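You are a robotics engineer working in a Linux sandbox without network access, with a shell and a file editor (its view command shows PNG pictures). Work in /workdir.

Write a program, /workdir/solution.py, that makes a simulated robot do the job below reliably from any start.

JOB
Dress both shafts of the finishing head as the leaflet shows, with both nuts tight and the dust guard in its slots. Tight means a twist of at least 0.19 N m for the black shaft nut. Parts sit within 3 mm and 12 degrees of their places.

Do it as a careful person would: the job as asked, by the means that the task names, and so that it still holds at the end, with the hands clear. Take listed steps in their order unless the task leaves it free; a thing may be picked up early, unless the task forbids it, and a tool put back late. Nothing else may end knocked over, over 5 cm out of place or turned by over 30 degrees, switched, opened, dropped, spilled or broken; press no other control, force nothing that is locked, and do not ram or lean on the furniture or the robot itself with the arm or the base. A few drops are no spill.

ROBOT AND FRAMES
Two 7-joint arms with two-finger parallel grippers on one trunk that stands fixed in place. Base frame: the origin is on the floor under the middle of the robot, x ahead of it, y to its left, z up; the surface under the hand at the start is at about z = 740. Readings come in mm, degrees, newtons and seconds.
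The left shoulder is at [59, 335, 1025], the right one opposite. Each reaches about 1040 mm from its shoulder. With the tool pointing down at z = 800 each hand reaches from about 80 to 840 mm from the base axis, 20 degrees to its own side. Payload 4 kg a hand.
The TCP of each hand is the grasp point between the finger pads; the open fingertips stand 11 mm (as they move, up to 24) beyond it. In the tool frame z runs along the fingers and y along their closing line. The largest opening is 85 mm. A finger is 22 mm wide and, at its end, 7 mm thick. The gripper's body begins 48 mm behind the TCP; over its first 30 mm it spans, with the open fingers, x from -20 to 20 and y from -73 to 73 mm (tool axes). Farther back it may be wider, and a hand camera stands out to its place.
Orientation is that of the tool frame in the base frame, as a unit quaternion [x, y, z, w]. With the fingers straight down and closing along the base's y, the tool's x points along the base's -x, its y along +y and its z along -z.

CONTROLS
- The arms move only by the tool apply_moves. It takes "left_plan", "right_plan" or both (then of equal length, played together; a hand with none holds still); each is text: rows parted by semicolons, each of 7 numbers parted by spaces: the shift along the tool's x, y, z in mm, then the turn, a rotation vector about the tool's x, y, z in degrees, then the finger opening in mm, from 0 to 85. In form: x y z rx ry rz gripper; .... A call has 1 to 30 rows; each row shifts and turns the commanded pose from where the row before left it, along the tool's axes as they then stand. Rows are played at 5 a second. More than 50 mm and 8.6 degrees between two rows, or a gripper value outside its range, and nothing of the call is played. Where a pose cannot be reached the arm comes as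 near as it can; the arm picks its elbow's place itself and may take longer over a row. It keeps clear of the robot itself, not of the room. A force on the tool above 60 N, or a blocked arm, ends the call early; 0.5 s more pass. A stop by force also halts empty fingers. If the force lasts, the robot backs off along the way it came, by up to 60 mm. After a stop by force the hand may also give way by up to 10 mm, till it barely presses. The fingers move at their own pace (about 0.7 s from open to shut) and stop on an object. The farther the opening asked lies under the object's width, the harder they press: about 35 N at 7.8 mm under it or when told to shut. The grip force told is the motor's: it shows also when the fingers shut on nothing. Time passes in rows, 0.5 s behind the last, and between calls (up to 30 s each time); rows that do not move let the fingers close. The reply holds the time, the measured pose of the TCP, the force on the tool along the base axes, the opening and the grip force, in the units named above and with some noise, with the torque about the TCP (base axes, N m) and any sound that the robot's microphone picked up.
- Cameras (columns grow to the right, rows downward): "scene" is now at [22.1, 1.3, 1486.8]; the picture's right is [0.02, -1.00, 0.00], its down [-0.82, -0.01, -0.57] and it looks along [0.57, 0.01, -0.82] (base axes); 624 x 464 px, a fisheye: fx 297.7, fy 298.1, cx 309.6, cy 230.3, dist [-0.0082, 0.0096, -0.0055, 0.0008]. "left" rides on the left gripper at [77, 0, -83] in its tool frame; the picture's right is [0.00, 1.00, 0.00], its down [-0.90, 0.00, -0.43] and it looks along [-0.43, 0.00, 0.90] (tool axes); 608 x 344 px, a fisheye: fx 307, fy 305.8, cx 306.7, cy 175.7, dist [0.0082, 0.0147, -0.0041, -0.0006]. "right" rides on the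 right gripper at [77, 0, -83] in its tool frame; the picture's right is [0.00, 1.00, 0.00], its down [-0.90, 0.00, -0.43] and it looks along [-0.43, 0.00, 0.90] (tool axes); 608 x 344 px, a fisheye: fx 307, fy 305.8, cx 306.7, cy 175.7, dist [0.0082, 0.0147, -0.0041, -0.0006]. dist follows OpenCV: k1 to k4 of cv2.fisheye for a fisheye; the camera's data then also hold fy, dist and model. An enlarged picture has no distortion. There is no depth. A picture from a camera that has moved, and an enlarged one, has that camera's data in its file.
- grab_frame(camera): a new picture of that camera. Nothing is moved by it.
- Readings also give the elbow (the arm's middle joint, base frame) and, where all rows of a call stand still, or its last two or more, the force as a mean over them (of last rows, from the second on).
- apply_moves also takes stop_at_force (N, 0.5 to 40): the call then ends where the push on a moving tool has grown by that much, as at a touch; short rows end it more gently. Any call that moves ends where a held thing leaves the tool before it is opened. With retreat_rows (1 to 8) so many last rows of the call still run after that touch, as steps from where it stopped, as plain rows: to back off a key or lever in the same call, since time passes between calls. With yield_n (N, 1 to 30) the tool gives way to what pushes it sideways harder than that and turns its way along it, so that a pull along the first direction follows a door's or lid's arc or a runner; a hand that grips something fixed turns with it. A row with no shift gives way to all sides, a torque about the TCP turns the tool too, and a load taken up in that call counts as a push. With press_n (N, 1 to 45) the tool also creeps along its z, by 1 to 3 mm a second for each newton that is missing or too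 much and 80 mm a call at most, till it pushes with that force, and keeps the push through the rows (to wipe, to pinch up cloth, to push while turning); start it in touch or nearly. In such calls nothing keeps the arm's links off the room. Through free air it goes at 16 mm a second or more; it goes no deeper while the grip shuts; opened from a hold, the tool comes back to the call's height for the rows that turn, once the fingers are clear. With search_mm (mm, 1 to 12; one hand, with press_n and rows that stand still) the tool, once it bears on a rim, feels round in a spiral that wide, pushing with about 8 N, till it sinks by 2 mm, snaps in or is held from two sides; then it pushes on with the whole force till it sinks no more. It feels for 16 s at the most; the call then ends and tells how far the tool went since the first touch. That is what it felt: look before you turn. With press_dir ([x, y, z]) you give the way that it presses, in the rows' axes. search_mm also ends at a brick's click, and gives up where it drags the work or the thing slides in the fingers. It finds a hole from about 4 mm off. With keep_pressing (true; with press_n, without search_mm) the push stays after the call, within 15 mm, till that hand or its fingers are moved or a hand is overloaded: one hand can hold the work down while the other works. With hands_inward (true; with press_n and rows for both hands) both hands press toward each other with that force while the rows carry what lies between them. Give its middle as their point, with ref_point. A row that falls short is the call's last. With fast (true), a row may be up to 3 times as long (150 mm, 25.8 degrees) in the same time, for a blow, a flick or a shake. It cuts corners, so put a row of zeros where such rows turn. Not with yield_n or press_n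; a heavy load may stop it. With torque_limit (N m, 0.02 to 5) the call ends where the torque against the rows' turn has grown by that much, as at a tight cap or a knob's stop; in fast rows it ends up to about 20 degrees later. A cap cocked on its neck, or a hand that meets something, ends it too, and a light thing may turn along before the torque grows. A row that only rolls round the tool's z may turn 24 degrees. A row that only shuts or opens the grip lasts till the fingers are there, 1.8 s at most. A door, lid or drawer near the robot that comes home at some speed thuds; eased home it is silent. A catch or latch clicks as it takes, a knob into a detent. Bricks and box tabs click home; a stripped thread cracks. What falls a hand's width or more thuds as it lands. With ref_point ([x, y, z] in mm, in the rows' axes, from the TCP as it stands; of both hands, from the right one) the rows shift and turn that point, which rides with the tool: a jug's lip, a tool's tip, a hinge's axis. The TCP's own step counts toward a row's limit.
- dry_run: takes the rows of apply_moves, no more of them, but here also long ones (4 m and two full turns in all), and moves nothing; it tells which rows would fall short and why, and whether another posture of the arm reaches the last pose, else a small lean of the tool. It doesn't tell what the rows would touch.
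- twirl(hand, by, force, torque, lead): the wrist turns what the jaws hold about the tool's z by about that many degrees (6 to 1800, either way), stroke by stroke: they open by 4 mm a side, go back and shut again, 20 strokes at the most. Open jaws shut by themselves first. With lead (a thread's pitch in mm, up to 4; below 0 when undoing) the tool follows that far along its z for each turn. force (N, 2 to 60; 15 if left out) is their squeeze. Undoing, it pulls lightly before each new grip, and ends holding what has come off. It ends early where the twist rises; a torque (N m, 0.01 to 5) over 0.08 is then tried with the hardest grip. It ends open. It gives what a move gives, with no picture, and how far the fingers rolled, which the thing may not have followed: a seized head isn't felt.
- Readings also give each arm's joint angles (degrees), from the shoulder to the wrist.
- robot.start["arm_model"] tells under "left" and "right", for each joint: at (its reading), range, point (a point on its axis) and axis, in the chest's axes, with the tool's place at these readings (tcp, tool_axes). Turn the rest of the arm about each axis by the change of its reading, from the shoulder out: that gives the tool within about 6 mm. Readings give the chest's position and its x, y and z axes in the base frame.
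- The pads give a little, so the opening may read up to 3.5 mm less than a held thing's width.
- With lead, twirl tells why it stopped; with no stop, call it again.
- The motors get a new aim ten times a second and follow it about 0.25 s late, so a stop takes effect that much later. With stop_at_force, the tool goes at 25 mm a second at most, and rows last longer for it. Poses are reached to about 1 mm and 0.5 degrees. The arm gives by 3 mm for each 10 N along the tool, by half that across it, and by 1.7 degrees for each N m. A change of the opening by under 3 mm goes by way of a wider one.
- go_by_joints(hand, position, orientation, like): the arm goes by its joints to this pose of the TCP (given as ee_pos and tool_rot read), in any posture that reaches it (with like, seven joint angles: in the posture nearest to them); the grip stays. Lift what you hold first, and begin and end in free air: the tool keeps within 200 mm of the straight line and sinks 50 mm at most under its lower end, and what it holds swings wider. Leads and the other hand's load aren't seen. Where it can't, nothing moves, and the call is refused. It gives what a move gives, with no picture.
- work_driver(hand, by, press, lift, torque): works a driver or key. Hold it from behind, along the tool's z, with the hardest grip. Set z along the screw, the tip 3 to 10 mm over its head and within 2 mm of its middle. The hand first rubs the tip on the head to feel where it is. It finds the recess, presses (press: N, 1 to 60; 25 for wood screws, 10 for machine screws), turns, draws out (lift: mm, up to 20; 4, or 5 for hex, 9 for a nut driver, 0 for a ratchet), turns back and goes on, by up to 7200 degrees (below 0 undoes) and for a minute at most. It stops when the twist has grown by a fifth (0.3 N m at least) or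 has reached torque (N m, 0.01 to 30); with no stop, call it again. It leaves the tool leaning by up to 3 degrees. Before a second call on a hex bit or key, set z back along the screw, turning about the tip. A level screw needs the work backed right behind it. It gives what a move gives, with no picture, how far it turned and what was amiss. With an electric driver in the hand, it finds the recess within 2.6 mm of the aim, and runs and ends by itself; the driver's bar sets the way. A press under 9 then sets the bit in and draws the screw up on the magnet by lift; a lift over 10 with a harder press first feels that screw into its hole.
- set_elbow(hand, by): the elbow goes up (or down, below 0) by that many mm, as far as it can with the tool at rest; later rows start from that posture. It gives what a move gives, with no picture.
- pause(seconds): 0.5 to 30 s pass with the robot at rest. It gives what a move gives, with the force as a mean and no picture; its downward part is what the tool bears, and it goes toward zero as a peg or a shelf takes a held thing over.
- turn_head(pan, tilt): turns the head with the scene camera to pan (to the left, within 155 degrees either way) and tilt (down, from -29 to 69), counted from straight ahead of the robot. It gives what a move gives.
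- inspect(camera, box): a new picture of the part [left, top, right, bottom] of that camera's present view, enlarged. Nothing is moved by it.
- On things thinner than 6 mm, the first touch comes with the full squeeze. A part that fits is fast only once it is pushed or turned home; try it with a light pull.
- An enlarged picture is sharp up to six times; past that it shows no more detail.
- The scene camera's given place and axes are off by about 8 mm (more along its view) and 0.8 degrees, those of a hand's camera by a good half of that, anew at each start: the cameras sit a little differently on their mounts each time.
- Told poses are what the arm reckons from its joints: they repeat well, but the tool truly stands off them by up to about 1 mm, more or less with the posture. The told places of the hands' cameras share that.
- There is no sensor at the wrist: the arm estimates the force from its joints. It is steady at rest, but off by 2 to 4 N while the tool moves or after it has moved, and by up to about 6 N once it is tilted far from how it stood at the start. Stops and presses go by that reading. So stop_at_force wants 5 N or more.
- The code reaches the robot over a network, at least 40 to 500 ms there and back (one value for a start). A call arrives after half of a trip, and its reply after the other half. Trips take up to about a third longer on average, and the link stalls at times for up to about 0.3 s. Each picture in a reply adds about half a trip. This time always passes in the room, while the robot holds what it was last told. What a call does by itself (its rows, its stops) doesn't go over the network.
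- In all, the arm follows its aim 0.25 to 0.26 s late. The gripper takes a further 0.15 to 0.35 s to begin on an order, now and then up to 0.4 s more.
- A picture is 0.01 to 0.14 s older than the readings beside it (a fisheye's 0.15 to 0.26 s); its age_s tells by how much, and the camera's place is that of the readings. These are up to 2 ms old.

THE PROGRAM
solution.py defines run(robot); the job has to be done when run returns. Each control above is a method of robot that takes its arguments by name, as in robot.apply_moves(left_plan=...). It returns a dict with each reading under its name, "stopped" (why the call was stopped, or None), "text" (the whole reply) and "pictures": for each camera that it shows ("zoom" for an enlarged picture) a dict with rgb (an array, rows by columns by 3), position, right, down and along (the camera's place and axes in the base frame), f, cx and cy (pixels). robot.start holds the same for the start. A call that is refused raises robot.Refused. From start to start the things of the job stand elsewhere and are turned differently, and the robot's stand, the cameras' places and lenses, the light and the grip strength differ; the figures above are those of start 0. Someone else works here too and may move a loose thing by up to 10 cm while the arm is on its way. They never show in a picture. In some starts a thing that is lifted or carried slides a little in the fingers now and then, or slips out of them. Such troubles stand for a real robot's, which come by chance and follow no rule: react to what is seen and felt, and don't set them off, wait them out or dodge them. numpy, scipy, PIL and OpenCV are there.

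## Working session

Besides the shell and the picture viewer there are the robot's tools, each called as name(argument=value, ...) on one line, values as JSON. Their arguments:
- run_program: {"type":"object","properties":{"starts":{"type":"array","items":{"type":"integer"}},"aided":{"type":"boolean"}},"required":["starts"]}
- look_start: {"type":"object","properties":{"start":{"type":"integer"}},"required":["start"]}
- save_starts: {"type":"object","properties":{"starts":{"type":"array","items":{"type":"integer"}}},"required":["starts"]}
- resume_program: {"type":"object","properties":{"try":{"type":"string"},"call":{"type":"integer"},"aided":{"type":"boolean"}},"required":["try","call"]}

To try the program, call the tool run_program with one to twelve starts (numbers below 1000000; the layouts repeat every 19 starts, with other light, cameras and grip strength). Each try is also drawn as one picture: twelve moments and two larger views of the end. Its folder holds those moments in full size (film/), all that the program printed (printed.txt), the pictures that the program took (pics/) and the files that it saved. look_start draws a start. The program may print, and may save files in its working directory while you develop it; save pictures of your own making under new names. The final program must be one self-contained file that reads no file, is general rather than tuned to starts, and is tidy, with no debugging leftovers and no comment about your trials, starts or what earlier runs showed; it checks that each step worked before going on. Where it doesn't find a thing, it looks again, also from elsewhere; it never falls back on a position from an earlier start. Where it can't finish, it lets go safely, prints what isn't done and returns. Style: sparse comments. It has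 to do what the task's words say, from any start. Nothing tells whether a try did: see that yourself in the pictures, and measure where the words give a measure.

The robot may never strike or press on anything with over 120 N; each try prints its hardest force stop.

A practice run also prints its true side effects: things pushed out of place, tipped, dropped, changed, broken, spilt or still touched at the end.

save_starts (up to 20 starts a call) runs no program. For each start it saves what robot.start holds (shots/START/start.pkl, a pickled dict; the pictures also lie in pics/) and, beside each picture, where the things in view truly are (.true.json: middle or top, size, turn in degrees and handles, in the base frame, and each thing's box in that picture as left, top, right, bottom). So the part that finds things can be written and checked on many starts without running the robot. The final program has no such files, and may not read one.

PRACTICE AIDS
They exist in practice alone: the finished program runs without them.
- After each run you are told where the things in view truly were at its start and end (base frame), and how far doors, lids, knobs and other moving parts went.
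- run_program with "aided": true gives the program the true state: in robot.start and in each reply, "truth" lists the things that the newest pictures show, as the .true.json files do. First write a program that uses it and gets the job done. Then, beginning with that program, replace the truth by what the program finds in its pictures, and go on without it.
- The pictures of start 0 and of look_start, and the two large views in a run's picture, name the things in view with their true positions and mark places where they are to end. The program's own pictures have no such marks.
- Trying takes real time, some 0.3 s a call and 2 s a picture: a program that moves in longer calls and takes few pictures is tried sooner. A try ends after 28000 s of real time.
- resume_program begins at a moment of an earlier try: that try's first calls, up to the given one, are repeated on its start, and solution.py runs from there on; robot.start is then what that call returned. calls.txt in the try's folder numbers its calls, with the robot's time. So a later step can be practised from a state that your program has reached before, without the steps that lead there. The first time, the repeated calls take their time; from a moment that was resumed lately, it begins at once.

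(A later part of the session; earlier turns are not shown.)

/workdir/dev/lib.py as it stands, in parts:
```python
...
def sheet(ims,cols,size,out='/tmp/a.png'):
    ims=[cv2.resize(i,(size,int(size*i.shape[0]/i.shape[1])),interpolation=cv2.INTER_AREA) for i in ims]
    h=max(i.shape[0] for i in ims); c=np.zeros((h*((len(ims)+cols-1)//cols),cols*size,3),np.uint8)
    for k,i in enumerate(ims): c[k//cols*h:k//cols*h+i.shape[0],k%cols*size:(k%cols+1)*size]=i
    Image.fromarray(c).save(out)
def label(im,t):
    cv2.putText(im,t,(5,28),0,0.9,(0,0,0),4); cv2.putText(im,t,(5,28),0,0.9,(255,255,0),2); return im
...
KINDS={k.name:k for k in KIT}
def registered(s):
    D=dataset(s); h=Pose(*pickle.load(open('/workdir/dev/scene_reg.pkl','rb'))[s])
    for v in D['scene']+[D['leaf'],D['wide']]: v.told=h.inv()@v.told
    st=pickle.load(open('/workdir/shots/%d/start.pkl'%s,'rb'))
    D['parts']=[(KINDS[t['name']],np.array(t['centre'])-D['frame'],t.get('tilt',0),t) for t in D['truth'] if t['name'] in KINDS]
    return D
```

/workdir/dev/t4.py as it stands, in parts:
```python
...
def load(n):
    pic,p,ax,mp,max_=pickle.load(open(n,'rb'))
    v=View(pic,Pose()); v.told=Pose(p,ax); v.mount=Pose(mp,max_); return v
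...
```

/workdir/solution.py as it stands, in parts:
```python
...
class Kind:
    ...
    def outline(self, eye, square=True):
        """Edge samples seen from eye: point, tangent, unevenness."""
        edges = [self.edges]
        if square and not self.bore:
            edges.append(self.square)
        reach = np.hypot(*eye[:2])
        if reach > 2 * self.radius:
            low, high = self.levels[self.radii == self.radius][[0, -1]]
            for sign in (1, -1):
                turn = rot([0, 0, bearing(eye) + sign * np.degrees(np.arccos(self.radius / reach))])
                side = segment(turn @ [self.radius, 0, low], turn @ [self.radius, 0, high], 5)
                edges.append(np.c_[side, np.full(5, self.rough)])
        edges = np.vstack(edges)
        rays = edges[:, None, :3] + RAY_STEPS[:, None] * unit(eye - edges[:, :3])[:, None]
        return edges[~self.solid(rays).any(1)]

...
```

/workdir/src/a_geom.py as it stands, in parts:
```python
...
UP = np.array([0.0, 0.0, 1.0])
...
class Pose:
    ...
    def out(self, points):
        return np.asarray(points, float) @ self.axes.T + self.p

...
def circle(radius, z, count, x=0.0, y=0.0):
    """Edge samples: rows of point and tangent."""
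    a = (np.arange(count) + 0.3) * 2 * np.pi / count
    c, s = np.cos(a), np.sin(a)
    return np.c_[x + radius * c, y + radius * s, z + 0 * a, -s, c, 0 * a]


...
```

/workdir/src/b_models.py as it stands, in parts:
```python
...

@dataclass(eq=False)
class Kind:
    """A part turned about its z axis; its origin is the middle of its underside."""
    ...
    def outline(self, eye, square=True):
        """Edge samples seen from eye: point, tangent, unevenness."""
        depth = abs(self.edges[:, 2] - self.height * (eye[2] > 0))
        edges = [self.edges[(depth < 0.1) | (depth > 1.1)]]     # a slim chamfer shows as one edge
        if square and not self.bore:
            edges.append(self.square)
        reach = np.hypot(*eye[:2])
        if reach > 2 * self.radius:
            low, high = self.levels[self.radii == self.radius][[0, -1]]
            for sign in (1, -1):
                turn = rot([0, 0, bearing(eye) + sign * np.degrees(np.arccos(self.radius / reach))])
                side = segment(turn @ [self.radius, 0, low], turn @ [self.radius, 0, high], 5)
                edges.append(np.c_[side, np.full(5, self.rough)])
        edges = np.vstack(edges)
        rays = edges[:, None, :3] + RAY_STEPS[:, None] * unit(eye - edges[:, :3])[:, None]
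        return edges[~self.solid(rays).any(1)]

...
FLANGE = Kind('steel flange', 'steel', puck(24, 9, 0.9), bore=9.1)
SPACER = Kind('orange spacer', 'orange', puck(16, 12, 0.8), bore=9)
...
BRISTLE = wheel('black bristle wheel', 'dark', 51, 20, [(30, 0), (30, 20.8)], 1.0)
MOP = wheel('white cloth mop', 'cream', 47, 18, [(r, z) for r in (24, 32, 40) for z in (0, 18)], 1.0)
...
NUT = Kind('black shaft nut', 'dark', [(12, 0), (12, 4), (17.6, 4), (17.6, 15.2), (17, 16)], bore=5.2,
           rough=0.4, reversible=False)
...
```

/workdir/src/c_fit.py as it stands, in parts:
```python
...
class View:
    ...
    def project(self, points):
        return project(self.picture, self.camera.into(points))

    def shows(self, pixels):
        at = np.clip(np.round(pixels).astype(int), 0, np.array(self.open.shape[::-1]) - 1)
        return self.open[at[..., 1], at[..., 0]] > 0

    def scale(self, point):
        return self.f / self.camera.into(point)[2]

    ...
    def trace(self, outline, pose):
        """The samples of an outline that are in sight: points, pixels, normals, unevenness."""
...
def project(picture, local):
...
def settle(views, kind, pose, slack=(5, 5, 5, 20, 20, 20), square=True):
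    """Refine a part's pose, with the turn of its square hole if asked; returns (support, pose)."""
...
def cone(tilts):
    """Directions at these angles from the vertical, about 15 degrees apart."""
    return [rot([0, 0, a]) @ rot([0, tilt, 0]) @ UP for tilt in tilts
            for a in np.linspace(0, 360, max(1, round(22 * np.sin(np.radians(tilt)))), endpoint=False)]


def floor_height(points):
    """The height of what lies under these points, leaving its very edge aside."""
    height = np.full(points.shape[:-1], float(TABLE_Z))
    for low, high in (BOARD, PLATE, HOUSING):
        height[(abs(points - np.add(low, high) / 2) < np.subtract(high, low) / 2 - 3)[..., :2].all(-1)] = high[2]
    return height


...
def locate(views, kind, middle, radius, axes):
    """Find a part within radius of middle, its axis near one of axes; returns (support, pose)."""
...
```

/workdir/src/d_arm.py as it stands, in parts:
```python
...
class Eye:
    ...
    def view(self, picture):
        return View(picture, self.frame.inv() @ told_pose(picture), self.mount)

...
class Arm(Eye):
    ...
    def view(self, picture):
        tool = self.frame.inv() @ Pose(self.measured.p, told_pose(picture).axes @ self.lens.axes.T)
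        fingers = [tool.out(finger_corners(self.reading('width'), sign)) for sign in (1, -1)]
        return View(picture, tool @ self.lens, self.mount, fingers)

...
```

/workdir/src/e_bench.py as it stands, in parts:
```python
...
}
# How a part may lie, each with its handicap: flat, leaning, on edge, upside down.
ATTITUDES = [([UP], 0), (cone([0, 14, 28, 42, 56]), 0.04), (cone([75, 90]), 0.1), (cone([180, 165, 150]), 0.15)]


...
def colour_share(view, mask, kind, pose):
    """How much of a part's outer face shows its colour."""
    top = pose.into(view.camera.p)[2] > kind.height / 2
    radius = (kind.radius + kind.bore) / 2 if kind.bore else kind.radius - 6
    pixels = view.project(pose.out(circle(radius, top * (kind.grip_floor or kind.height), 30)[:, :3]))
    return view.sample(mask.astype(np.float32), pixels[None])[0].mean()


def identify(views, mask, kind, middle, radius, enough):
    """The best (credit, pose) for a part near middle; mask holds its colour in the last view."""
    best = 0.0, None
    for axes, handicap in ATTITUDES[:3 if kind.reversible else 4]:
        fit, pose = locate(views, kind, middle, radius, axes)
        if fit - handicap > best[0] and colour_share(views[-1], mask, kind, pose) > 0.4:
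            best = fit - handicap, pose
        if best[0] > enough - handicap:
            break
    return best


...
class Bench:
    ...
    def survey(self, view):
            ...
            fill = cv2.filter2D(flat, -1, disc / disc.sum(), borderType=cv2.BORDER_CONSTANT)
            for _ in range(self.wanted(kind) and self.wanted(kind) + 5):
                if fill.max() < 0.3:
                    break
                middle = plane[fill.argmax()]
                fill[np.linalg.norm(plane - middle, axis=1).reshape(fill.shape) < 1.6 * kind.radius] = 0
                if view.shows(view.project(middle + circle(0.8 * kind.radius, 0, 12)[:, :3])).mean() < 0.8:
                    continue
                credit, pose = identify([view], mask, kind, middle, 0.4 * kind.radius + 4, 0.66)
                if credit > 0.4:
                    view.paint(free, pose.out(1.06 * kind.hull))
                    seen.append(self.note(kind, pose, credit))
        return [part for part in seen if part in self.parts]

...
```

```bash
cd /workdir; cat dev/build.sh dev/xh.py dev/x3.py dev/lib.py dev/t9.py dev/t10.py
```

```text
#!/bin/bash
# build.sh [extra dev files]: concatenates the sources into solution.py
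cd /workdir; cat src/[a-z]_*.py "$@" > solution.py; python3 -m py_compile solution.py && wc -l solution.py


import pickle
from PIL import Image
np.set_printoptions(precision=2,suppress=True,linewidth=160)
def brief(a,r,t=''):
    print(t,'t',r['time_s'],'p',a.pose.p,'F',r[a.name+'_ft_force'],'T',r[a.name+'_ft_torque'],'w',r[a.name+'_width'],r[a.name+'_grip_force'],[l[:230] for l in r['text'].split('\n') if not any(l.startswith(k) for k in('left_','right_','chest','head pan','time_s','left joints','right joints'))])
def err(a,t):
    p=a.pose; return np.r_[p.p-t.p,rotvec(p.axes@t.axes.T)]
def keep(v,n): pickle.dump((v.picture,v.told.p,v.told.axes,v.mount.p,v.mount.axes),open(n+'.pkl','wb'))
class Fake:
    def __init__(s,robot,start): s.r=robot; s.start=start
    def __getattr__(s,k): return getattr(s.r,k)
def resumed(robot,n=3):
    link=Link(Fake(robot,pickle.load(open('/workdir/shots/%d/start.pkl'%n,'rb')))); a=Arm(link,'left')
    link('pause',seconds=0.5)
    a.frame=Pose([515,-30,754])@Pose([1.31,0.11,-0.06],rot([0,0,.17])); a.mount=Pose([4.89,-.58,11.42],rot([.15,.14,-.16]))
    return link,a
def pack(v): return (v.picture,v.told.p,v.told.axes,v.mount.p,v.mount.axes,v.open)
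def run(robot):
    link=Link(robot); arms={s:Arm(link,s) for s in SIDES}; eye=Eye(link,'scene')
    g=[t for t in robot.start['truth'] if 'guard' in t['name']][0]['centre']
    F=Pose([g[0]-107,g[1],754]); D={'frame':F.p}
    for a in arms.values():
        park=Pose([300,a.sign*580,1040],attitude(a.sign*35,20))
        for hd in(90,-90):
            w=[Pose([430,a.sign*450,1060],attitude(hd,0)),park]
            j=a.follow(a.joints,a.aim,w)
            if j is not None and abs(j[6])<100: break
        else: print('no way',a.joints)
        r=a.glide(*w); a.rest(); print(a.name,hd,err(a,park),a.joints,a.reading('elbow'))
    link('turn_head',pan=bearing(F.p),tilt=np.degrees(np.arctan2(1487-754,np.hypot(*F.p[:2])-20)))
    eye.frame=F; D['wide']=pack(eye.glance())
    D['truth']=link.robot.inspect(camera='scene',box=[0,0,620,460])['truth']
    D['scene']=[pack(eye.look(grid([-220,230],[y-190,y+190],[-14]))) for y in(230,0,-230)]
    D['leaf']=pack(eye.look(grid([170,330],[-150,400],[-14,300])))
    for a in arms.values():
        a.frame=F; s=a.sign; park=a.aim; vs=[]; out=bearing(-a.shoulder)
        for k,(hd,lean,off) in enumerate(((out+25*s,40,(-20,30*s,330)),(out,20,(-90,70*s,350)),(out-40*s,40,(0,0,330)),(out-75*s,30,(-30,40*s,340)),(out,55,(-70,0,310)))):
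            R=attitude(hd,lean); t=Pose(np.array(off)-R@a.lens.p,R)
            if a.follow(a.joints,a.aim,[t]) is None: print('skip',k); continue
            r=a.glide(t); a.rest()
            if np.linalg.norm(err(a,t))>2: print(k,err(a,t),a.joints,r['text'][-200:])
            vs.append(a.look(grid([-25,70],[-95,95],[30]).tolist()+grid([-12,12],[-80,80],[190]).tolist()))
        f=match(vs[0],head_outline,[Pose(axes=rot([0,0,x])) for x in(-2,0,2)],30,1.0)
        head=refine(vs,head_outline,f[0][1],(6,6,5,5,4,4,3,3,2,2,1.5,1,.7,.5,.4,.3),(20,20,10,.01,.01,5),(8,8,8,.6,.6,.6))
        print(a.name,head.p,rotvec(head.axes)[2].round(2),vs[0].mount.p,rotvec(vs[0].mount.axes),[round(support(v,head_outline,head),2) for v in vs])
        D[a.name+'_cal']=[pack(v) for v in vs]; D[a.name+'_head']=(head.p,head.axes)
        a.frame=a.frame@head; a.mount=vs[0].mount; D[a.name]=[]
        for x,y in((150,110*s),(60,290*s),(-100,260*s),(-120,60*s)):
            for lean in(30,45,60,15,0):
                R=attitude(bearing(np.array([x,y,0])-a.shoulder),lean); t=Pose(np.array([x,y,350])-R@[0,0,0]-350*UP,R)
                back=R@a.lens.axes[:,2]; t=Pose(np.array([x,y,0])-back*350/-back[2]*0.7+UP*105-R@a.lens.p,R)
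                if a.follow(a.joints,a.aim,[t]) is not None: break
            else: print('no view',x,y); continue
            a.glide(t); a.rest(); D[a.name].append(pack(a.look_at(np.array([x,y,0]),150)))
        a.glide(Pose(a.frame.into([300,s*580,1040]),attitude(s*35,20))); print(a.joints,a.reading('elbow'))
    pickle.dump(D,open('survey.pkl','wb'))
import glob,pickle,time,sys
from PIL import Image
for _f in sorted(glob.glob('/workdir/src/[a-z]_*.py')): exec(compile(open(_f).read(),_f,'exec'))
np.set_printoptions(precision=2,suppress=True,linewidth=160)
def overlay(v,outline,pose,col=(255,0,255),im=None):
    im=v.rgb.copy() if im is None else im
    for u in v.trace(outline,pose)[1]: cv2.circle(im,tuple(np.round(u*8).astype(int)),9,col,-1,cv2.LINE_AA,3)
    return im
def sheet(ims,cols,size,out='/tmp/a.png'):
    ims=[cv2.resize(i,(size,int(size*i.shape[0]/i.shape[1])),interpolation=cv2.INTER_AREA) for i in ims]
    h=max(i.shape[0] for i in ims); c=np.zeros((h*((len(ims)+cols-1)//cols),cols*size,3),np.uint8)
    for k,i in enumerate(ims): c[k//cols*h:k//cols*h+i.shape[0],k%cols*size:(k%cols+1)*size]=i
    Image.fromarray(c).save(out)
def label(im,t):
    cv2.putText(im,t,(5,28),0,0.9,(0,0,0),4); cv2.putText(im,t,(5,28),0,0.9,(255,255,0),2); return im
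def unpack(t):
    v=View(t[0],Pose(t[1],t[2]),Pose(t[3],t[4])); v.open=t[5]; return v
def dataset(s):
    D=pickle.load(open(sorted(glob.glob('/workdir/runs/*_start%d/survey.pkl'%s))[-1],'rb'))
    for k in('wide','leaf'): D[k]=unpack(D[k])
    for k in('scene','left','right','left_cal','right_cal'): D[k]=[unpack(t) for t in D[k]]
    return D
KINDS={k.name:k for k in KIT}
def registered(s):
    D=dataset(s); h=Pose(*pickle.load(open('/workdir/dev/scene_reg.pkl','rb'))[s])
    for v in D['scene']+[D['leaf'],D['wide']]: v.told=h.inv()@v.told
    st=pickle.load(open('/workdir/shots/%d/start.pkl'%s,'rb'))
    D['parts']=[(KINDS[t['name']],np.array(t['centre'])-D['frame'],t.get('tilt',0),t) for t in D['truth'] if t['name'] in KINDS]
    return D
exec(open('/workdir/dev/lib.py').read())
def report(b,D,tag):
    out=[];errs=[]
    used=set()
    for k,p,tilt,t in D['parts']:
        c=[q for q in b.loose(k) if np.linalg.norm(q.middle-p)<30]
        if not c: out.append('MISS %s %s tilt %d'%(k.name,p,tilt)); continue
        q=c[0]; used.add(q); e=q.middle-p; tl=angle_between(q.pose.z,UP); tl=min(tl,180-tl) if k.reversible else tl; errs.append(np.linalg.norm(e))
        if np.linalg.norm(e)>6 or abs(tl-tilt)>8 or q.credit<.5: out.append('%s %s e=%s tilt %d/%d cr %.2f'%(k.name,p,e.round(),tl,tilt,q.credit))
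    out+=['extra %s %s %.2f'%(q.kind.name,q.middle.round(),q.credit) for q in b.parts if q not in used and (q.credit<.6 or q.kind is not NUT)]
    print(tag,len(b.parts),'median err %.1f'%np.median(errs),*out,sep=' | ')
for s in map(int,sys.argv[1:]):
    D=registered(s); b=Bench(); b.guard=Pose([107,0,0]); t=time.time(); b.leaflet=find_leaflet(D['leaf'])
    print('==',s,end=' ')
    for v in D['scene']: b.survey(v)
    report(b,D,'scene %.1fs'%(time.time()-t)); b.parts=[]; t=time.time()
    for v in D['left']+D['right']: b.survey(v)
    report(b,D,'hand %.1fs'%(time.time()-t))
exec(open('/workdir/dev/lib.py').read())
ims=[]
def crop(v,p,r,im):
    u=v.project(p); R=int(r*v.scale(p)); M=np.array([[200/R,0,200-u[0]*200/R],[0,200/R,200-u[1]*200/R]]); return cv2.warpAffine(im,M,(400,400),flags=cv2.INTER_CUBIC),M
def show(v,k,pose,r,t):
    im,M=crop(v,pose.out(k.middle),r,v.rgb)
    for u in v.trace(k.round_outline,pose)[1]: cv2.circle(im,tuple(np.round((M@[*u,1])*8).astype(int)),9,(255,0,255),-1,cv2.LINE_AA,3)
    ims.append(label(im,t))
def pick(s,cam,kind,near):
    D=registered(s); k,p,tilt,t=min((q for q in D['parts'] if q[0] is kind),key=lambda q:np.linalg.norm(q[1][:2]-near))
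    vs=[v for v in D[cam] if v.shows(v.project(p+circle(k.radius*.7,0,8)[:,:3])).all()]
    return vs,p,tilt
for s,cam,k,near in((7,'left',FLANGE,(-72,199)),(6,'left',FLANGE,(94,259)),(3,'scene',NUT,(-183,239)),(9,'scene',NUT,(-121,205)),(9,'left',NUT,(-121,205)),(2,'right',MOP,(0,0)),(2,'scene',MOP,(0,0)),(9,'scene',BRISTLE,(0,0))):
    vs,p,tilt=pick(s,cam,k,near); v=vs[0]
    sc,pose=settle([v],k,Pose([p[0],p[1],0 if p[2]>2 else -14]),(3,3,.1,.1,.1,.1),square=False); show(v,k,pose,k.radius*1.3,'%.2f t%d'%(sc,tilt))
    sh=shades(v); w=wood_shade(v,sh); print(k.name,pose.p,np.median(v.sample(sh,v.project(pose.out(circle(12,k.height,20)[:,:3]))[None])[0],0)-w)
sheet(ims,4,450)
```

View /workdir/start0/pics/000_scene.png

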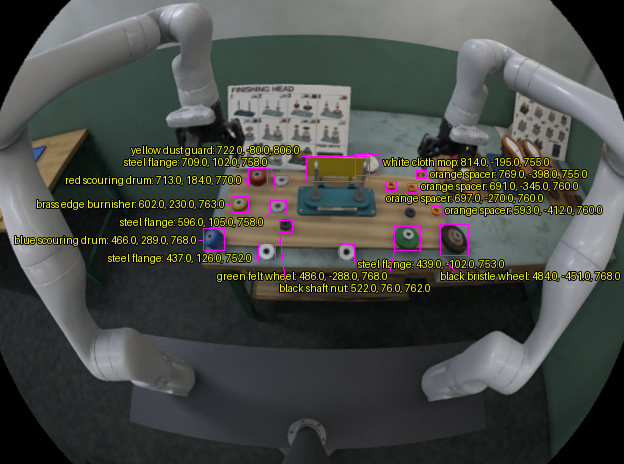

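```bash
cd /workdir; cat shots/0/pics/000_scene.true.json 2>/dev/null | head -c 2500; ls shots/0 shots/0/pics; time python3 dev/t9.py 0 1 2 3
```

```text
{"time_s": 0.0, "things": [{"name": "steel flange", "centre": [439.0, -102.0, 753.0], "size": [48.0, 48.0, 9.0], "yaw": 57.0, "tilt": 21, "foot_top_z": [737.0, 769.0], "box": [339, 244, 354, 261]}, {"name": "red scouring drum", "centre": [713.0, 184.0, 770.0], "size": [58.0, 58.0, 32.0], "yaw": -106.0, "tilt": 0, "foot_top_z": [754.0, 786.0], "box": [248, 168, 267, 187]}, {"name": "orange spacer", "centre": [697.0, -270.0, 760.0], "size": [32.0, 32.0, 12.0], "yaw": -62.0, "tilt": 0, "foot_top_z": [754.0, 766.0], "box": [386, 181, 396, 190]}, {"name": "blue scouring drum", "centre": [466.0, 289.0, 768.0], "size": [58.0, 58.0, 32.0], "yaw": 10.0, "tilt": 28, "foot_top_z": [737.0, 798.0], "box": [203, 228, 224, 250]}, {"name": "orange spacer", "centre": [593.0, -412.0, 760.0], "size": [32.0, 32.0, 12.0], "yaw": 53.0, "tilt": 0, "foot_top_z": [754.0, 766.0], "box": [431, 206, 441, 217]}, {"name": "brass edge burnisher", "centre": [602.0, 230.0, 763.0], "size": [54.0, 54.0, 18.0], "yaw": -55.0, "tilt": 0, "foot_top_z": [754.0, 772.0], "box": [231, 196, 248, 212]}, {"name": "steel flange", "centre": [437.0, 126.0, 752.0], "size": [48.0, 48.0, 9.0], "yaw": 154.0, "tilt": 20, "foot_top_z": [737.0, 767.0], "box": [258, 243, 275, 261]}, {"name": "steel flange", "centre": [596.0, 105.0, 758.0], "size": [48.0, 48.0, 9.0], "yaw": -107.0, "tilt": 0, "foot_top_z": [754.0, 763.0], "box": [270, 200, 286, 213]}, {"name": "black bristle wheel", "centre": [484.0, -451.0, 768.0], "size": [104.0, 104.0, 32.0], "yaw": -146.0, "tilt": 14, "foot_top_z": [735.0, 800.0], "box": [440, 224, 468, 255]}, {"name": "orange spacer", "centre": [691.0, -345.0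, 760.0], "size": [32.0, 32.0, 12.0], "yaw": 61.0, "tilt": 0, "foot_top_z": [754.0, 766.0], "box": [407, 183, 417, 192]}, {"name": "white cloth mop", "centre": [814.0, -195.0, 755.0], "size": [96.0, 96.0, 30.0], "yaw": 96.0, "tilt": 0, "foot_top_z": [740.0, 770.0], "box": [355, 154, 379, 175]}, {"name": "orange spacer", "centre": [769.0, -398.0, 755.0], "size": [32.0, 32.0, 12.0], "yaw": -95.0, "tilt": 90, "foot_top_z": [736.0, 775.0], "box": [416, 170, 426, 178]}, {"name": "green felt wheel", "centre": [486.0, -288.0, 768.0], "size": [80.0, 80.0, 28.0], "yaw": 73.0, "tilt": 0, "foot_top_z": [754.0, 782.0], "box": [394, 226, 420, 250]}, {"name": "steel flange", "centre": [709.0, 102.0, 758.0], "size": [48.0, 48.0, 9.0], "yaw": 31.0, "tilt": 0, "foot_top_z": [754.0, 763.0], "box": [274, 175, 289, 187]}, {"name": "yellow dust guard", "centshots/0:
pics
start.pkl

shots/0/pics:
000_left.json
000_left.png
000_left.true.json
000_right.json
000_right.png
000_right.true.json
000_scene.json
000_scene.png
000_scene.true.json
== 0 scene 12.1s | 16 | median err 0.8 | steel flange [-176.  -22.   -1.] e=[ 0. -0.  1.] tilt 33/21 cr 0.65 | steel flange [-178.  206.   -2.] e=[-0.  1.  2.] tilt 33/20 cr 0.67 | white cloth mop [ 199. -115.    1.] e=[ 0. -1.  0.] tilt 0/0 cr 0.43 | orange spacer [ 154. -318.    1.] e=[10. -6. -8.] tilt 20/90 cr 0.54 | steel flange [ 94. 182.   4.] e=[-0.  0.  1.] tilt 3/0 cr 0.48
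hand 21.1s | 16 | median err 3.5 | orange spacer [  82. -190.    6.] e=[-0. -0.  5.] tilt 15/0 cr 0.65 | orange spacer [ -22. -332.    6.] e=[-0.  0.  7.] tilt 12/0 cr 0.66 | orange spacer [  76. -265.    6.] e=[-1. -0.  8.] tilt 6/0 cr 0.68 | white cloth mop [ 199. -115.    1.] e=[-1. -0.  7.] tilt 0/0 cr 0.73 | steel flange [ 94. 182.   4.] e=[-1.  1. -0.] tilt 13/0 cr 0.70
== 1 scene 13.9s | 16 | median err 0.5 | white cloth mop [-115. -387.   10.] e=[-8.  9.  2.] tilt 169/11 cr 0.56 | orange spacer [ 192. -111.   -8.] e=[-0.  0. -0.] tilt 0/0 cr 0.44
hand 21.7s | 15 | median err 3.1 | orange spacer [  19. -380.   -8.] e=[-3. -1.  6.] tilt 15/0 cr 0.65 | orange spacer [  24. -166.    6.] e=[-3. -2. -5.] tilt 5/0 cr 0.64 | steel flange [-133.  197.    4.] e=[ 0. -0.  3.] tilt 12/0 cr 0.73 | orange spacer [-97.  28.   6.] e=[-0.  0.  5.] tilt 10/0 cr 0.67 | MISS white cloth mop [-115. -387.   10.] tilt 11 | orange spacer [ 192. -111.   -8.] e=[-3. -1. 10.] tilt 8/0 cr 0.68 | steel flange [ 91. 169.   4.] e=[-0.  0.  3.] tilt 14/0 cr 0.73
== 2 scene 14.4s | 16 | median err 0.7
hand 28.1s | 16 | median err 1.0 | steel flange [-192.   94.  -10.] e=[-0.  1.  2.] tilt 10/0 cr 0.74 | orange spacer [-100.  -62.    6.] e=[-1.  0.  7.] tilt 8/0 cr 0.69 | orange spacer [  17. -388.   -8.] e=[-0.  0.  5.] tilt 16/0 cr 0.67 | steel flange [-107.  138.    4.] e=[ 0.  1. -0.] tilt 10/0 cr 0.72 | steel flange [-91. 229.   4.] e=[-0.  1.  4.] tilt 8/0 cr 0.75 | orange spacer [ -26. -202.    6.] e=[-1.  1.  3.] tilt 17/0 cr 0.66 | steel flange [-99.  40.   4.] e=[0. 0. 2.] tilt 8/0 cr 0.75 | black shaft nut [-173.  -78.   -2.] e=[-2. -0. -7.] tilt 14/24 cr 0.64
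== 3 scene 8.7s | 16 | median err 0.5 | steel flange [-176.   64.   -1.] e=[-3. -0.  7.] tilt 24/21 cr 0.77 | white cloth mop [-165. -349.   14.] e=[-7.  7. 14.] tilt 16/17 cr 0.75
hand 21.2s | 16 | median err 3.1 | orange spacer [-98. 181.   6.] e=[-0. -0.  3.] tilt 14/0 cr 0.69 | orange spacer [  -3. -265.    6.] e=[ 0. -0.  7.] tilt 8/0 cr 0.68 | orange spacer [ -55. -354.    6.] e=[ 0. -1.  3.] tilt 17/0 cr 0.64 | white cloth mop [-165. -349.   14.] e=[0. 1. 6.] tilt 16/17 cr 0.71 | orange spacer [   2. -388.   -8.] e=[-0. -0.  5.] tilt 16/0 cr 0.63
real	2m23.261s
user	2m25.320s
sys	0m0.654s
```

```bash
cd /workdir; cat > dev/t11.py <<'E'
exec(open('/workdir/dev/lib.py').read())
ims=[]
def crop(v,p,r,im):
    u=v.project(p); R=r*v.scale(p); M=np.array([[250/R,0,250-u[0]*250/R],[0,250/R,250-u[1]*250/R]]); return cv2.warpAffine(im,M,(500,500),flags=cv2.INTER_CUBIC),M
def show(v,k,pose,r,t,dots=True):
    im,M=crop(v,pose.out(k.middle),r,v.rgb)
    if dots:
      for u in v.trace(k.round_outline,pose)[1]: cv2.circle(im,tuple(np.round((M@[*u,1])*8).astype(int)),9,(255,0,255),-1,cv2.LINE_AA,3)
    ims.append(label(im,t))
def pick(s,cam,kind,near):
    D=registered(s); k,p,tilt,t=min((q for q in D['parts'] if q[0] is kind),key=lambda q:np.linalg.norm(q[1][:2]-near))
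    vs=[v for v in D[cam] if v.shows(v.project(p+circle(k.radius*.7,0,8)[:,:3])).all()]
    return vs,p,tilt
if __name__=='__main__':
  for s,cam,k,near in((0,'right',SPACER,(76,-265)),(1,'left',FLANGE,(91,169)),(2,'left',FLANGE,(-91,229)),(2,'right',SPACER,(-26,-202))):
    vs,p,tilt=pick(s,cam,k,near); v=vs[0]
    sc,pose=settle([v],k,Pose([p[0],p[1],0 if p[2]>2 else -14]),(3,3,.1,.1,.1,.1),square=False); show(v,k,pose,k.radius*1.3,'%.2f t%d %.1f'%(sc,tilt,v.scale(p)),False); show(v,k,pose,k.radius*1.3,'')
  sheet(ims,4,480)
E
python3 dev/t11.py
```

```text
(no output)
```

View /tmp/a.png

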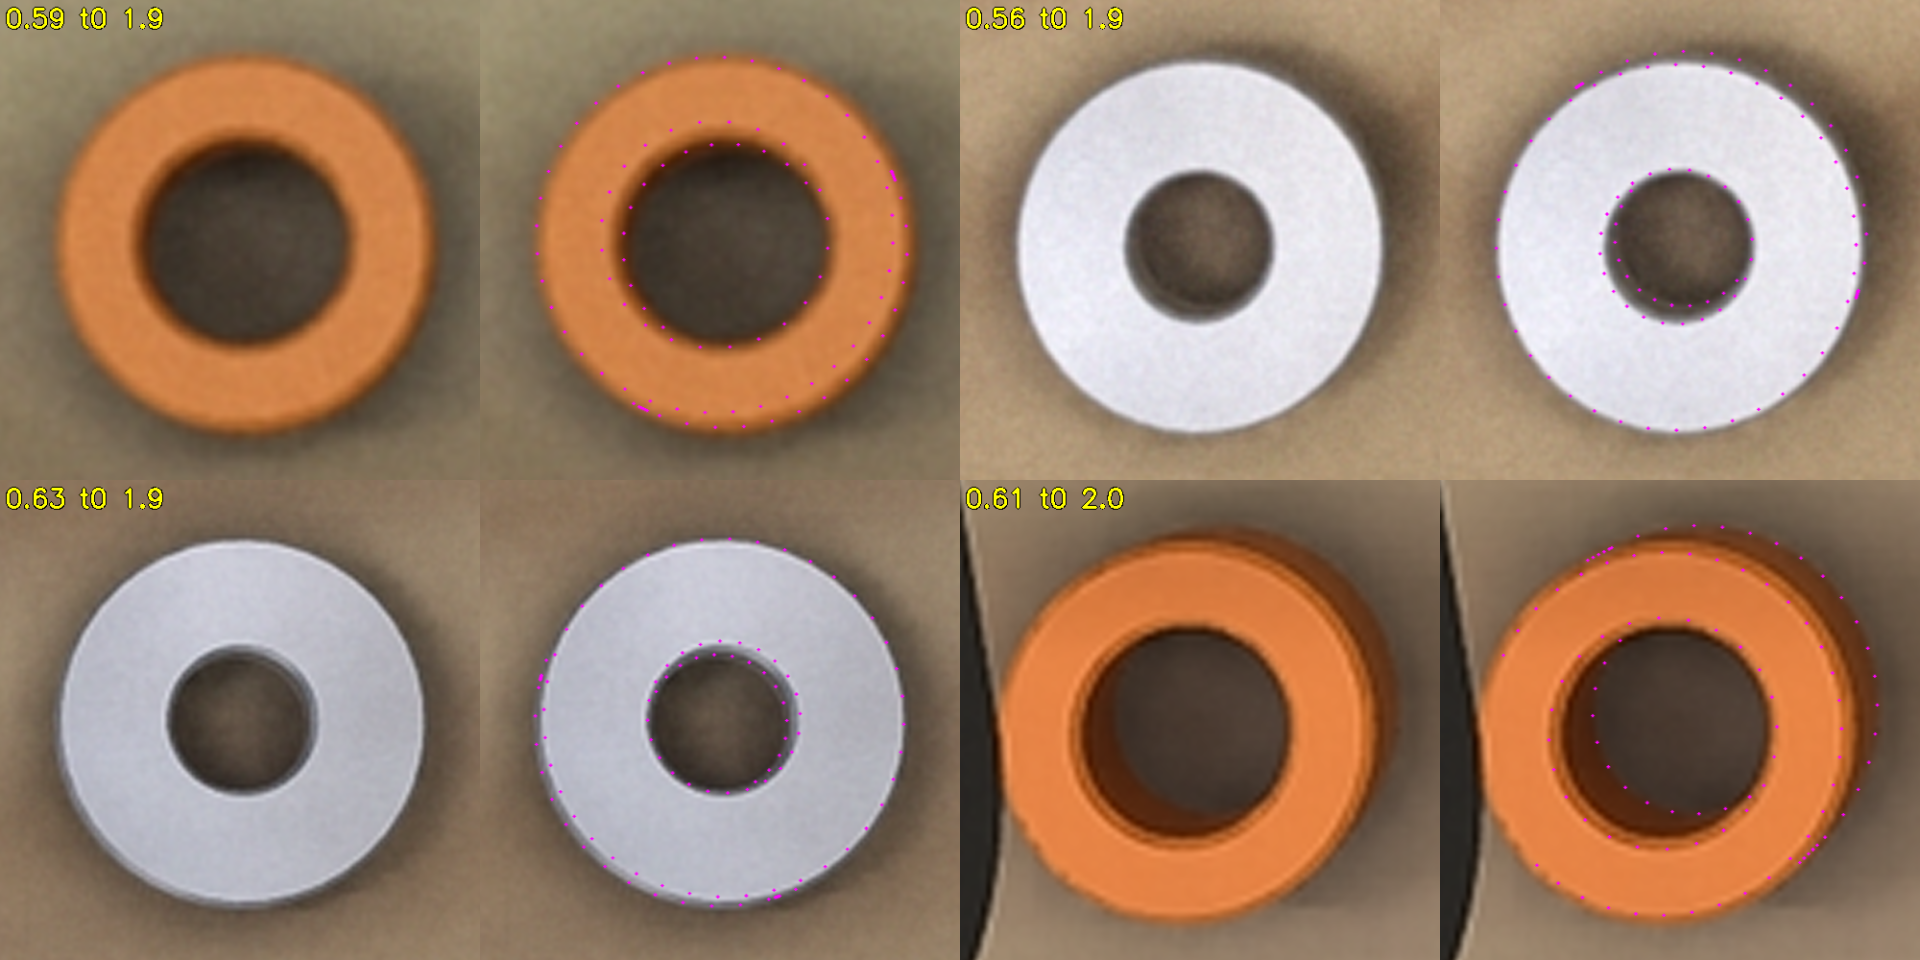

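```bash
cd /workdir; cat > dev/t12.py <<'E'
exec(open('/workdir/dev/lib.py').read())
import json
def layout(s):
    T={}
    for c in('scene','left','right'):
        for t in json.load(open('/workdir/shots/%d/pics/000_%s.true.json'%(s,c)))['things']: T[(t['name'],tuple(t['centre']))]=t
    g=[t for t in T.values() if 'guard' in t['name']][0]['centre']; F=np.array([g[0]-107,g[1],754.])
    return F,[(KINDS[t['name']],np.array(t['centre'])-F,t.get('tilt',0),t) for t in T.values() if t['name'] in KINDS]
if __name__=='__main__':
  for s in range(19):
    F,P=layout(s); out=[]
    for k,p,tilt,t in P:
        h=floor_height(p+circle(k.radius+5,0,24)[:,:3])
        if tilt>1: out.append('%s%s(%d,%d,%d)t%d'%('' if np.ptp(h)>0 else '**',k.colour if k is not NUT else 'nut',*p,tilt))
    print(s,F[:2],len(P),*out)
E
python3 dev/t12.py
```

```text
0 [615. -80.] 15 steel(-176,-22,-1)t21 blue(-149,369,14)t28 steel(-178,206,-2)t20 dark(-131,-371,14)t14 orange(154,-318,1)t90
1 [615.  20.] 15 blue(-176,342,11)t21 dark(152,-291,14)t13 cream(-115,-387,10)t11
2 [615. -30.] 15 dark(154,-290,13)t13 nut(-173,-78,-2)t24
3 [515. -30.] 15 steel(-176,64,-1)t21 blue(-179,326,10)t19 steel(-176,141,-1)t21 cream(-165,-349,14)t17
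4 [665. -30.] 15 blue(-127,374,12)t22 cream(-125,-384,10)t12 nut(-170,-33,1)t46
5 [465. -80.] 15 brass(-8,366,7)t29 steel(-170,208,0)t26 orange(-174,-47,-1)t30
6 [ 615. -130.] 15 steel(-177,-46,-1)t20 steel(-177,41,-2)t20 cream(-145,-370,13)t15 green(-165,-166,13)t20
7 [565. -30.] 15 blue(-174,311,12)t22 steel(-178,186,-2)t20 orange(-43,-367,2)t47 cream(-147,-367,14)t16
8 [615.  20.] 15 brass(-25,366,7)t29 steel(-164,207,3)t33 dark(150,-284,14)t14 green(-183,-171,9)t13
9 [515. -80.] 15 blue(-183,333,10)t17 dark(168,-259,11)t11
10 [615. -30.] 15 blue(-169,319,14)t28 dark(147,-307,15)t15 cream(-76,-372,12)t14
11 [615. -80.] 15 brass(9,366,7)t30 dark(157,-274,13)t12 orange(148,-115,1)t43
12 [ 665. -180.] 15 blue(-182,347,10)t18 brass(-176,271,4)t20 cream(-164,-316,14)t18
13 [515. -30.] 15 brass(-16,374,4)t22 orange(-169,63,0)t39 cream(-86,-382,11)t12 orange(149,-126,1)t39
14 [615. -80.] 15 orange(-169,83,0)t38 brass(-54,375,4)t21 cream(-77,-382,11)t12
15 [465. -30.] 15 dark(150,-307,14)t14 cream(-13,-379,11)t13
16 [515. -30.] 15 red(99,373,12)t23 steel(-165,217,2)t32 green(-169,-128,12)t18
17 [665. -30.] 15 steel(-176,262,-1)t21
18 [ 565. -130.] 15 steel(-168,13,1)t27
```

```bash
cd /workdir; python3 - <<'E'
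import re
p='src/b_models.py'; s=open(p).read()
s=s.replace("""        depth = abs(self.edges[:, 2] - self.height * (eye[2] > 0))
        edges = [self.edges[(depth < 0.1) | (depth > 1.1)]]     # a slim chamfer shows as one edge
""","""        edges = [self.edges]
""")
open(p,'w').write(s)
p='src/e_bench.py'; s=open(p).read()
s=s.replace("""# How a part may lie, each with its handicap: flat, leaning, on edge, upside down.
ATTITUDES = [([UP], 0), (cone([0, 14, 28, 42, 56]), 0.04), (cone([75, 90]), 0.1), (cone([180, 165, 150]), 0.15)]
""","""# How a part may lie (flat, leaning, on edge, upside down), with its handicap on a ledge and on the level.
ATTITUDES = [([UP], 0.05, 0), (cone([14, 28, 42, 56]), 0, 0.15), (cone([75, 90]), 0.05, 0.1),
             (cone([180, 165, 150]), 0.2, 0.2)]
""")
s=s[:s.index("def identify")]+'''def on_ledge(kind, pose):
    return np.ptp(floor_height(pose.out(kind.middle) + circle(kind.radius + 6, 0, 24)[:, :3])) > 0


def identify(views, mask, kind, middle, radius, enough):
    """The best (credit, pose) for a part near middle; mask holds its colour in the last view."""
    best = 0.0, None
    for axes, *handicaps in ATTITUDES[:3 if kind.reversible else 4]:
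        fit, pose = locate(views, kind, middle, radius, axes)
        if pose is None or colour_share(views[-1], mask, kind, pose) < 0.4:
            continue
        credit = fit - handicaps[not on_ledge(kind, pose)]
        best = max(best, (credit, pose), key=lambda item: item[0])
        if best[0] > enough and (len(axes) > 1 or not on_ledge(kind, best[1])):
            break
    return best


'''+s[s.index("@dataclass(eq=False)\nclass Part"):]
s=s.replace("0.4 * kind.radius + 4, 0.66)","0.4 * kind.radius + 4, 0.58)")
open(p,'w').write(s)
E
(python3 dev/t9.py 0 1 2 3 4 5 > /tmp/o1 &  python3 dev/t9.py 6 7 8 9 10 > /tmp/o2; wait); cat /tmp/o1 /tmp/o2
```

```text
== 0 scene 11.4s | 16 | median err 0.9 | steel flange [-176.  -22.   -1.] e=[ 2. -0. -2.] tilt 31/21 cr 0.76 | steel flange [-178.  206.   -2.] e=[1. 1. 0.] tilt 31/20 cr 0.70 | white cloth mop [ 199. -115.    1.] e=[ 0. -1.  0.] tilt 0/0 cr 0.43 | orange spacer [ 154. -318.    1.] e=[-10.   3.   8.] tilt 25/90 cr 0.52
hand 20.2s | 16 | median err 0.6
== 1 scene 11.5s | 16 | median err 0.5 | orange spacer [ 192. -111.   -8.] e=[ 0.  0. -0.] tilt 0/0 cr 0.47
hand 20.1s | 15 | median err 1.7 | steel flange [-133.  197.    4.] e=[ 0. -0.  2.] tilt 9/0 cr 0.67 | MISS white cloth mop [-115. -387.   10.] tilt 11
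== 2 scene 16.4s | 16 | median err 0.9
hand 30.0s | 16 | median err 0.5 | white cloth mop [-105. -329.   15.] e=[-0.  1.  6.] tilt 0/0 cr 0.78 | orange spacer [ 122. -165.    6.] e=[-0. -0.  3.] tilt 10/0 cr 0.74
== 3 scene 9.1s | 16 | median err 0.7 | black bristle wheel [  91. -296.   16.] e=[-7.  4.  9.] tilt 0/0 cr 0.85 | white cloth mop [-165. -349.   14.] e=[-7.  7. 14.] tilt 16/17 cr 0.79
hand 19.9s | 16 | median err 0.4 | white cloth mop [-165. -349.   14.] e=[0. 1. 6.] tilt 16/17 cr 0.75
== 4 scene 8.3s | 15 | median err 1.2 | black bristle wheel [ 100. -291.   16.] e=[-9.  3.  9.] tilt 0/0 cr 0.84 | orange spacer [ 166. -184.   -8.] e=[-9.  2.  9.] tilt 1/0 cr 0.76 | white cloth mop [-125. -384.   10.] e=[-4.  1.  5.] tilt 10/12 cr 0.72 | MISS orange spacer [164. -93.  -8.] tilt 0
hand 17.9s | 15 | median err 0.3 | MISS white cloth mop [-125. -384.   10.] tilt 12
== 5 scene 13.0s | 16 | median err 0.6 | black bristle wheel [ 129. -274.   16.] e=[-7.  4.  9.] tilt 0/0 cr 0.83 | extra black shaft nut [ 114. -241.   17.] 0.40
hand 25.6s | 16 | median err 0.7 | white cloth mop [-126. -356.   15.] e=[1. 2. 6.] tilt 0/0 cr 0.77
== 6 scene 12.6s | 16 | median err 0.5 | steel flange [-177.  -46.   -1.] e=[ 1. -1. -2.] tilt 29/20 cr 0.75 | steel flange [-177.   41.   -2.] e=[-0. -0.  2.] tilt 28/20 cr 0.77
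hand 24.0s | 16 | median err 0.5
== 7 scene 11.5s | 16 | median err 0.7 | black bristle wheel [  74. -313.   16.] e=[-5.  2.  5.] tilt 0/0 cr 0.86 | steel flange [116. 186.   4.] e=[-5. -1.  6.] tilt 0/0 cr 0.60
hand 28.3s | 15 | median err 0.7 | MISS white cloth mop [-147. -367.   14.] tilt 16
== 8 scene 11.6s | 15 | median err 0.6 | steel flange [-133.   37.    4.] e=[-3. -0.  5.] tilt 1/0 cr 0.67 | steel flange [114. 200.   4.] e=[-5. -1.  5.] tilt 2/0 cr 0.57
hand 25.1s | 15 | median err 0.5 | white cloth mop [-150. -331.   15.] e=[1. 1. 7.] tilt 0/0 cr 0.69
== 9 scene 9.9s | 16 | median err 0.7
hand 22.7s | 16 | median err 0.6 | white cloth mop [ -95. -342.   15.] e=[-1.  0.  6.] tilt 0/0 cr 0.76
== 10 scene 9.5s | 16 | median err 0.6
hand 20.8s | 16 | median err 0.8
```

```bash
cd /workdir; cat > dev/t13.py <<'E'
__name__='x'; exec(open('/workdir/dev/t11.py').read())
for s,cam,k,near in((2,'right',MOP,(0,0)),(5,'right',MOP,(0,0)),(2,'scene',MOP,(0,0)),(3,'scene',BRISTLE,(0,0))):
    vs,p,tilt=pick(s,cam,k,near); v=vs[0]
    sc,pose=settle([v],k,Pose([p[0],p[1],0 if p[2]>2 else -14]),(3,3,.1,.1,.1,.1),square=True); show(v,k,pose,k.radius*1.2,'%.2f t%d %.1f'%(sc,tilt,v.scale(p)),False); show(v,k,pose,k.radius*1.2,'')
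sheet(ims,4,480)
E
python3 dev/t13.py
```

```text
(no output)
```

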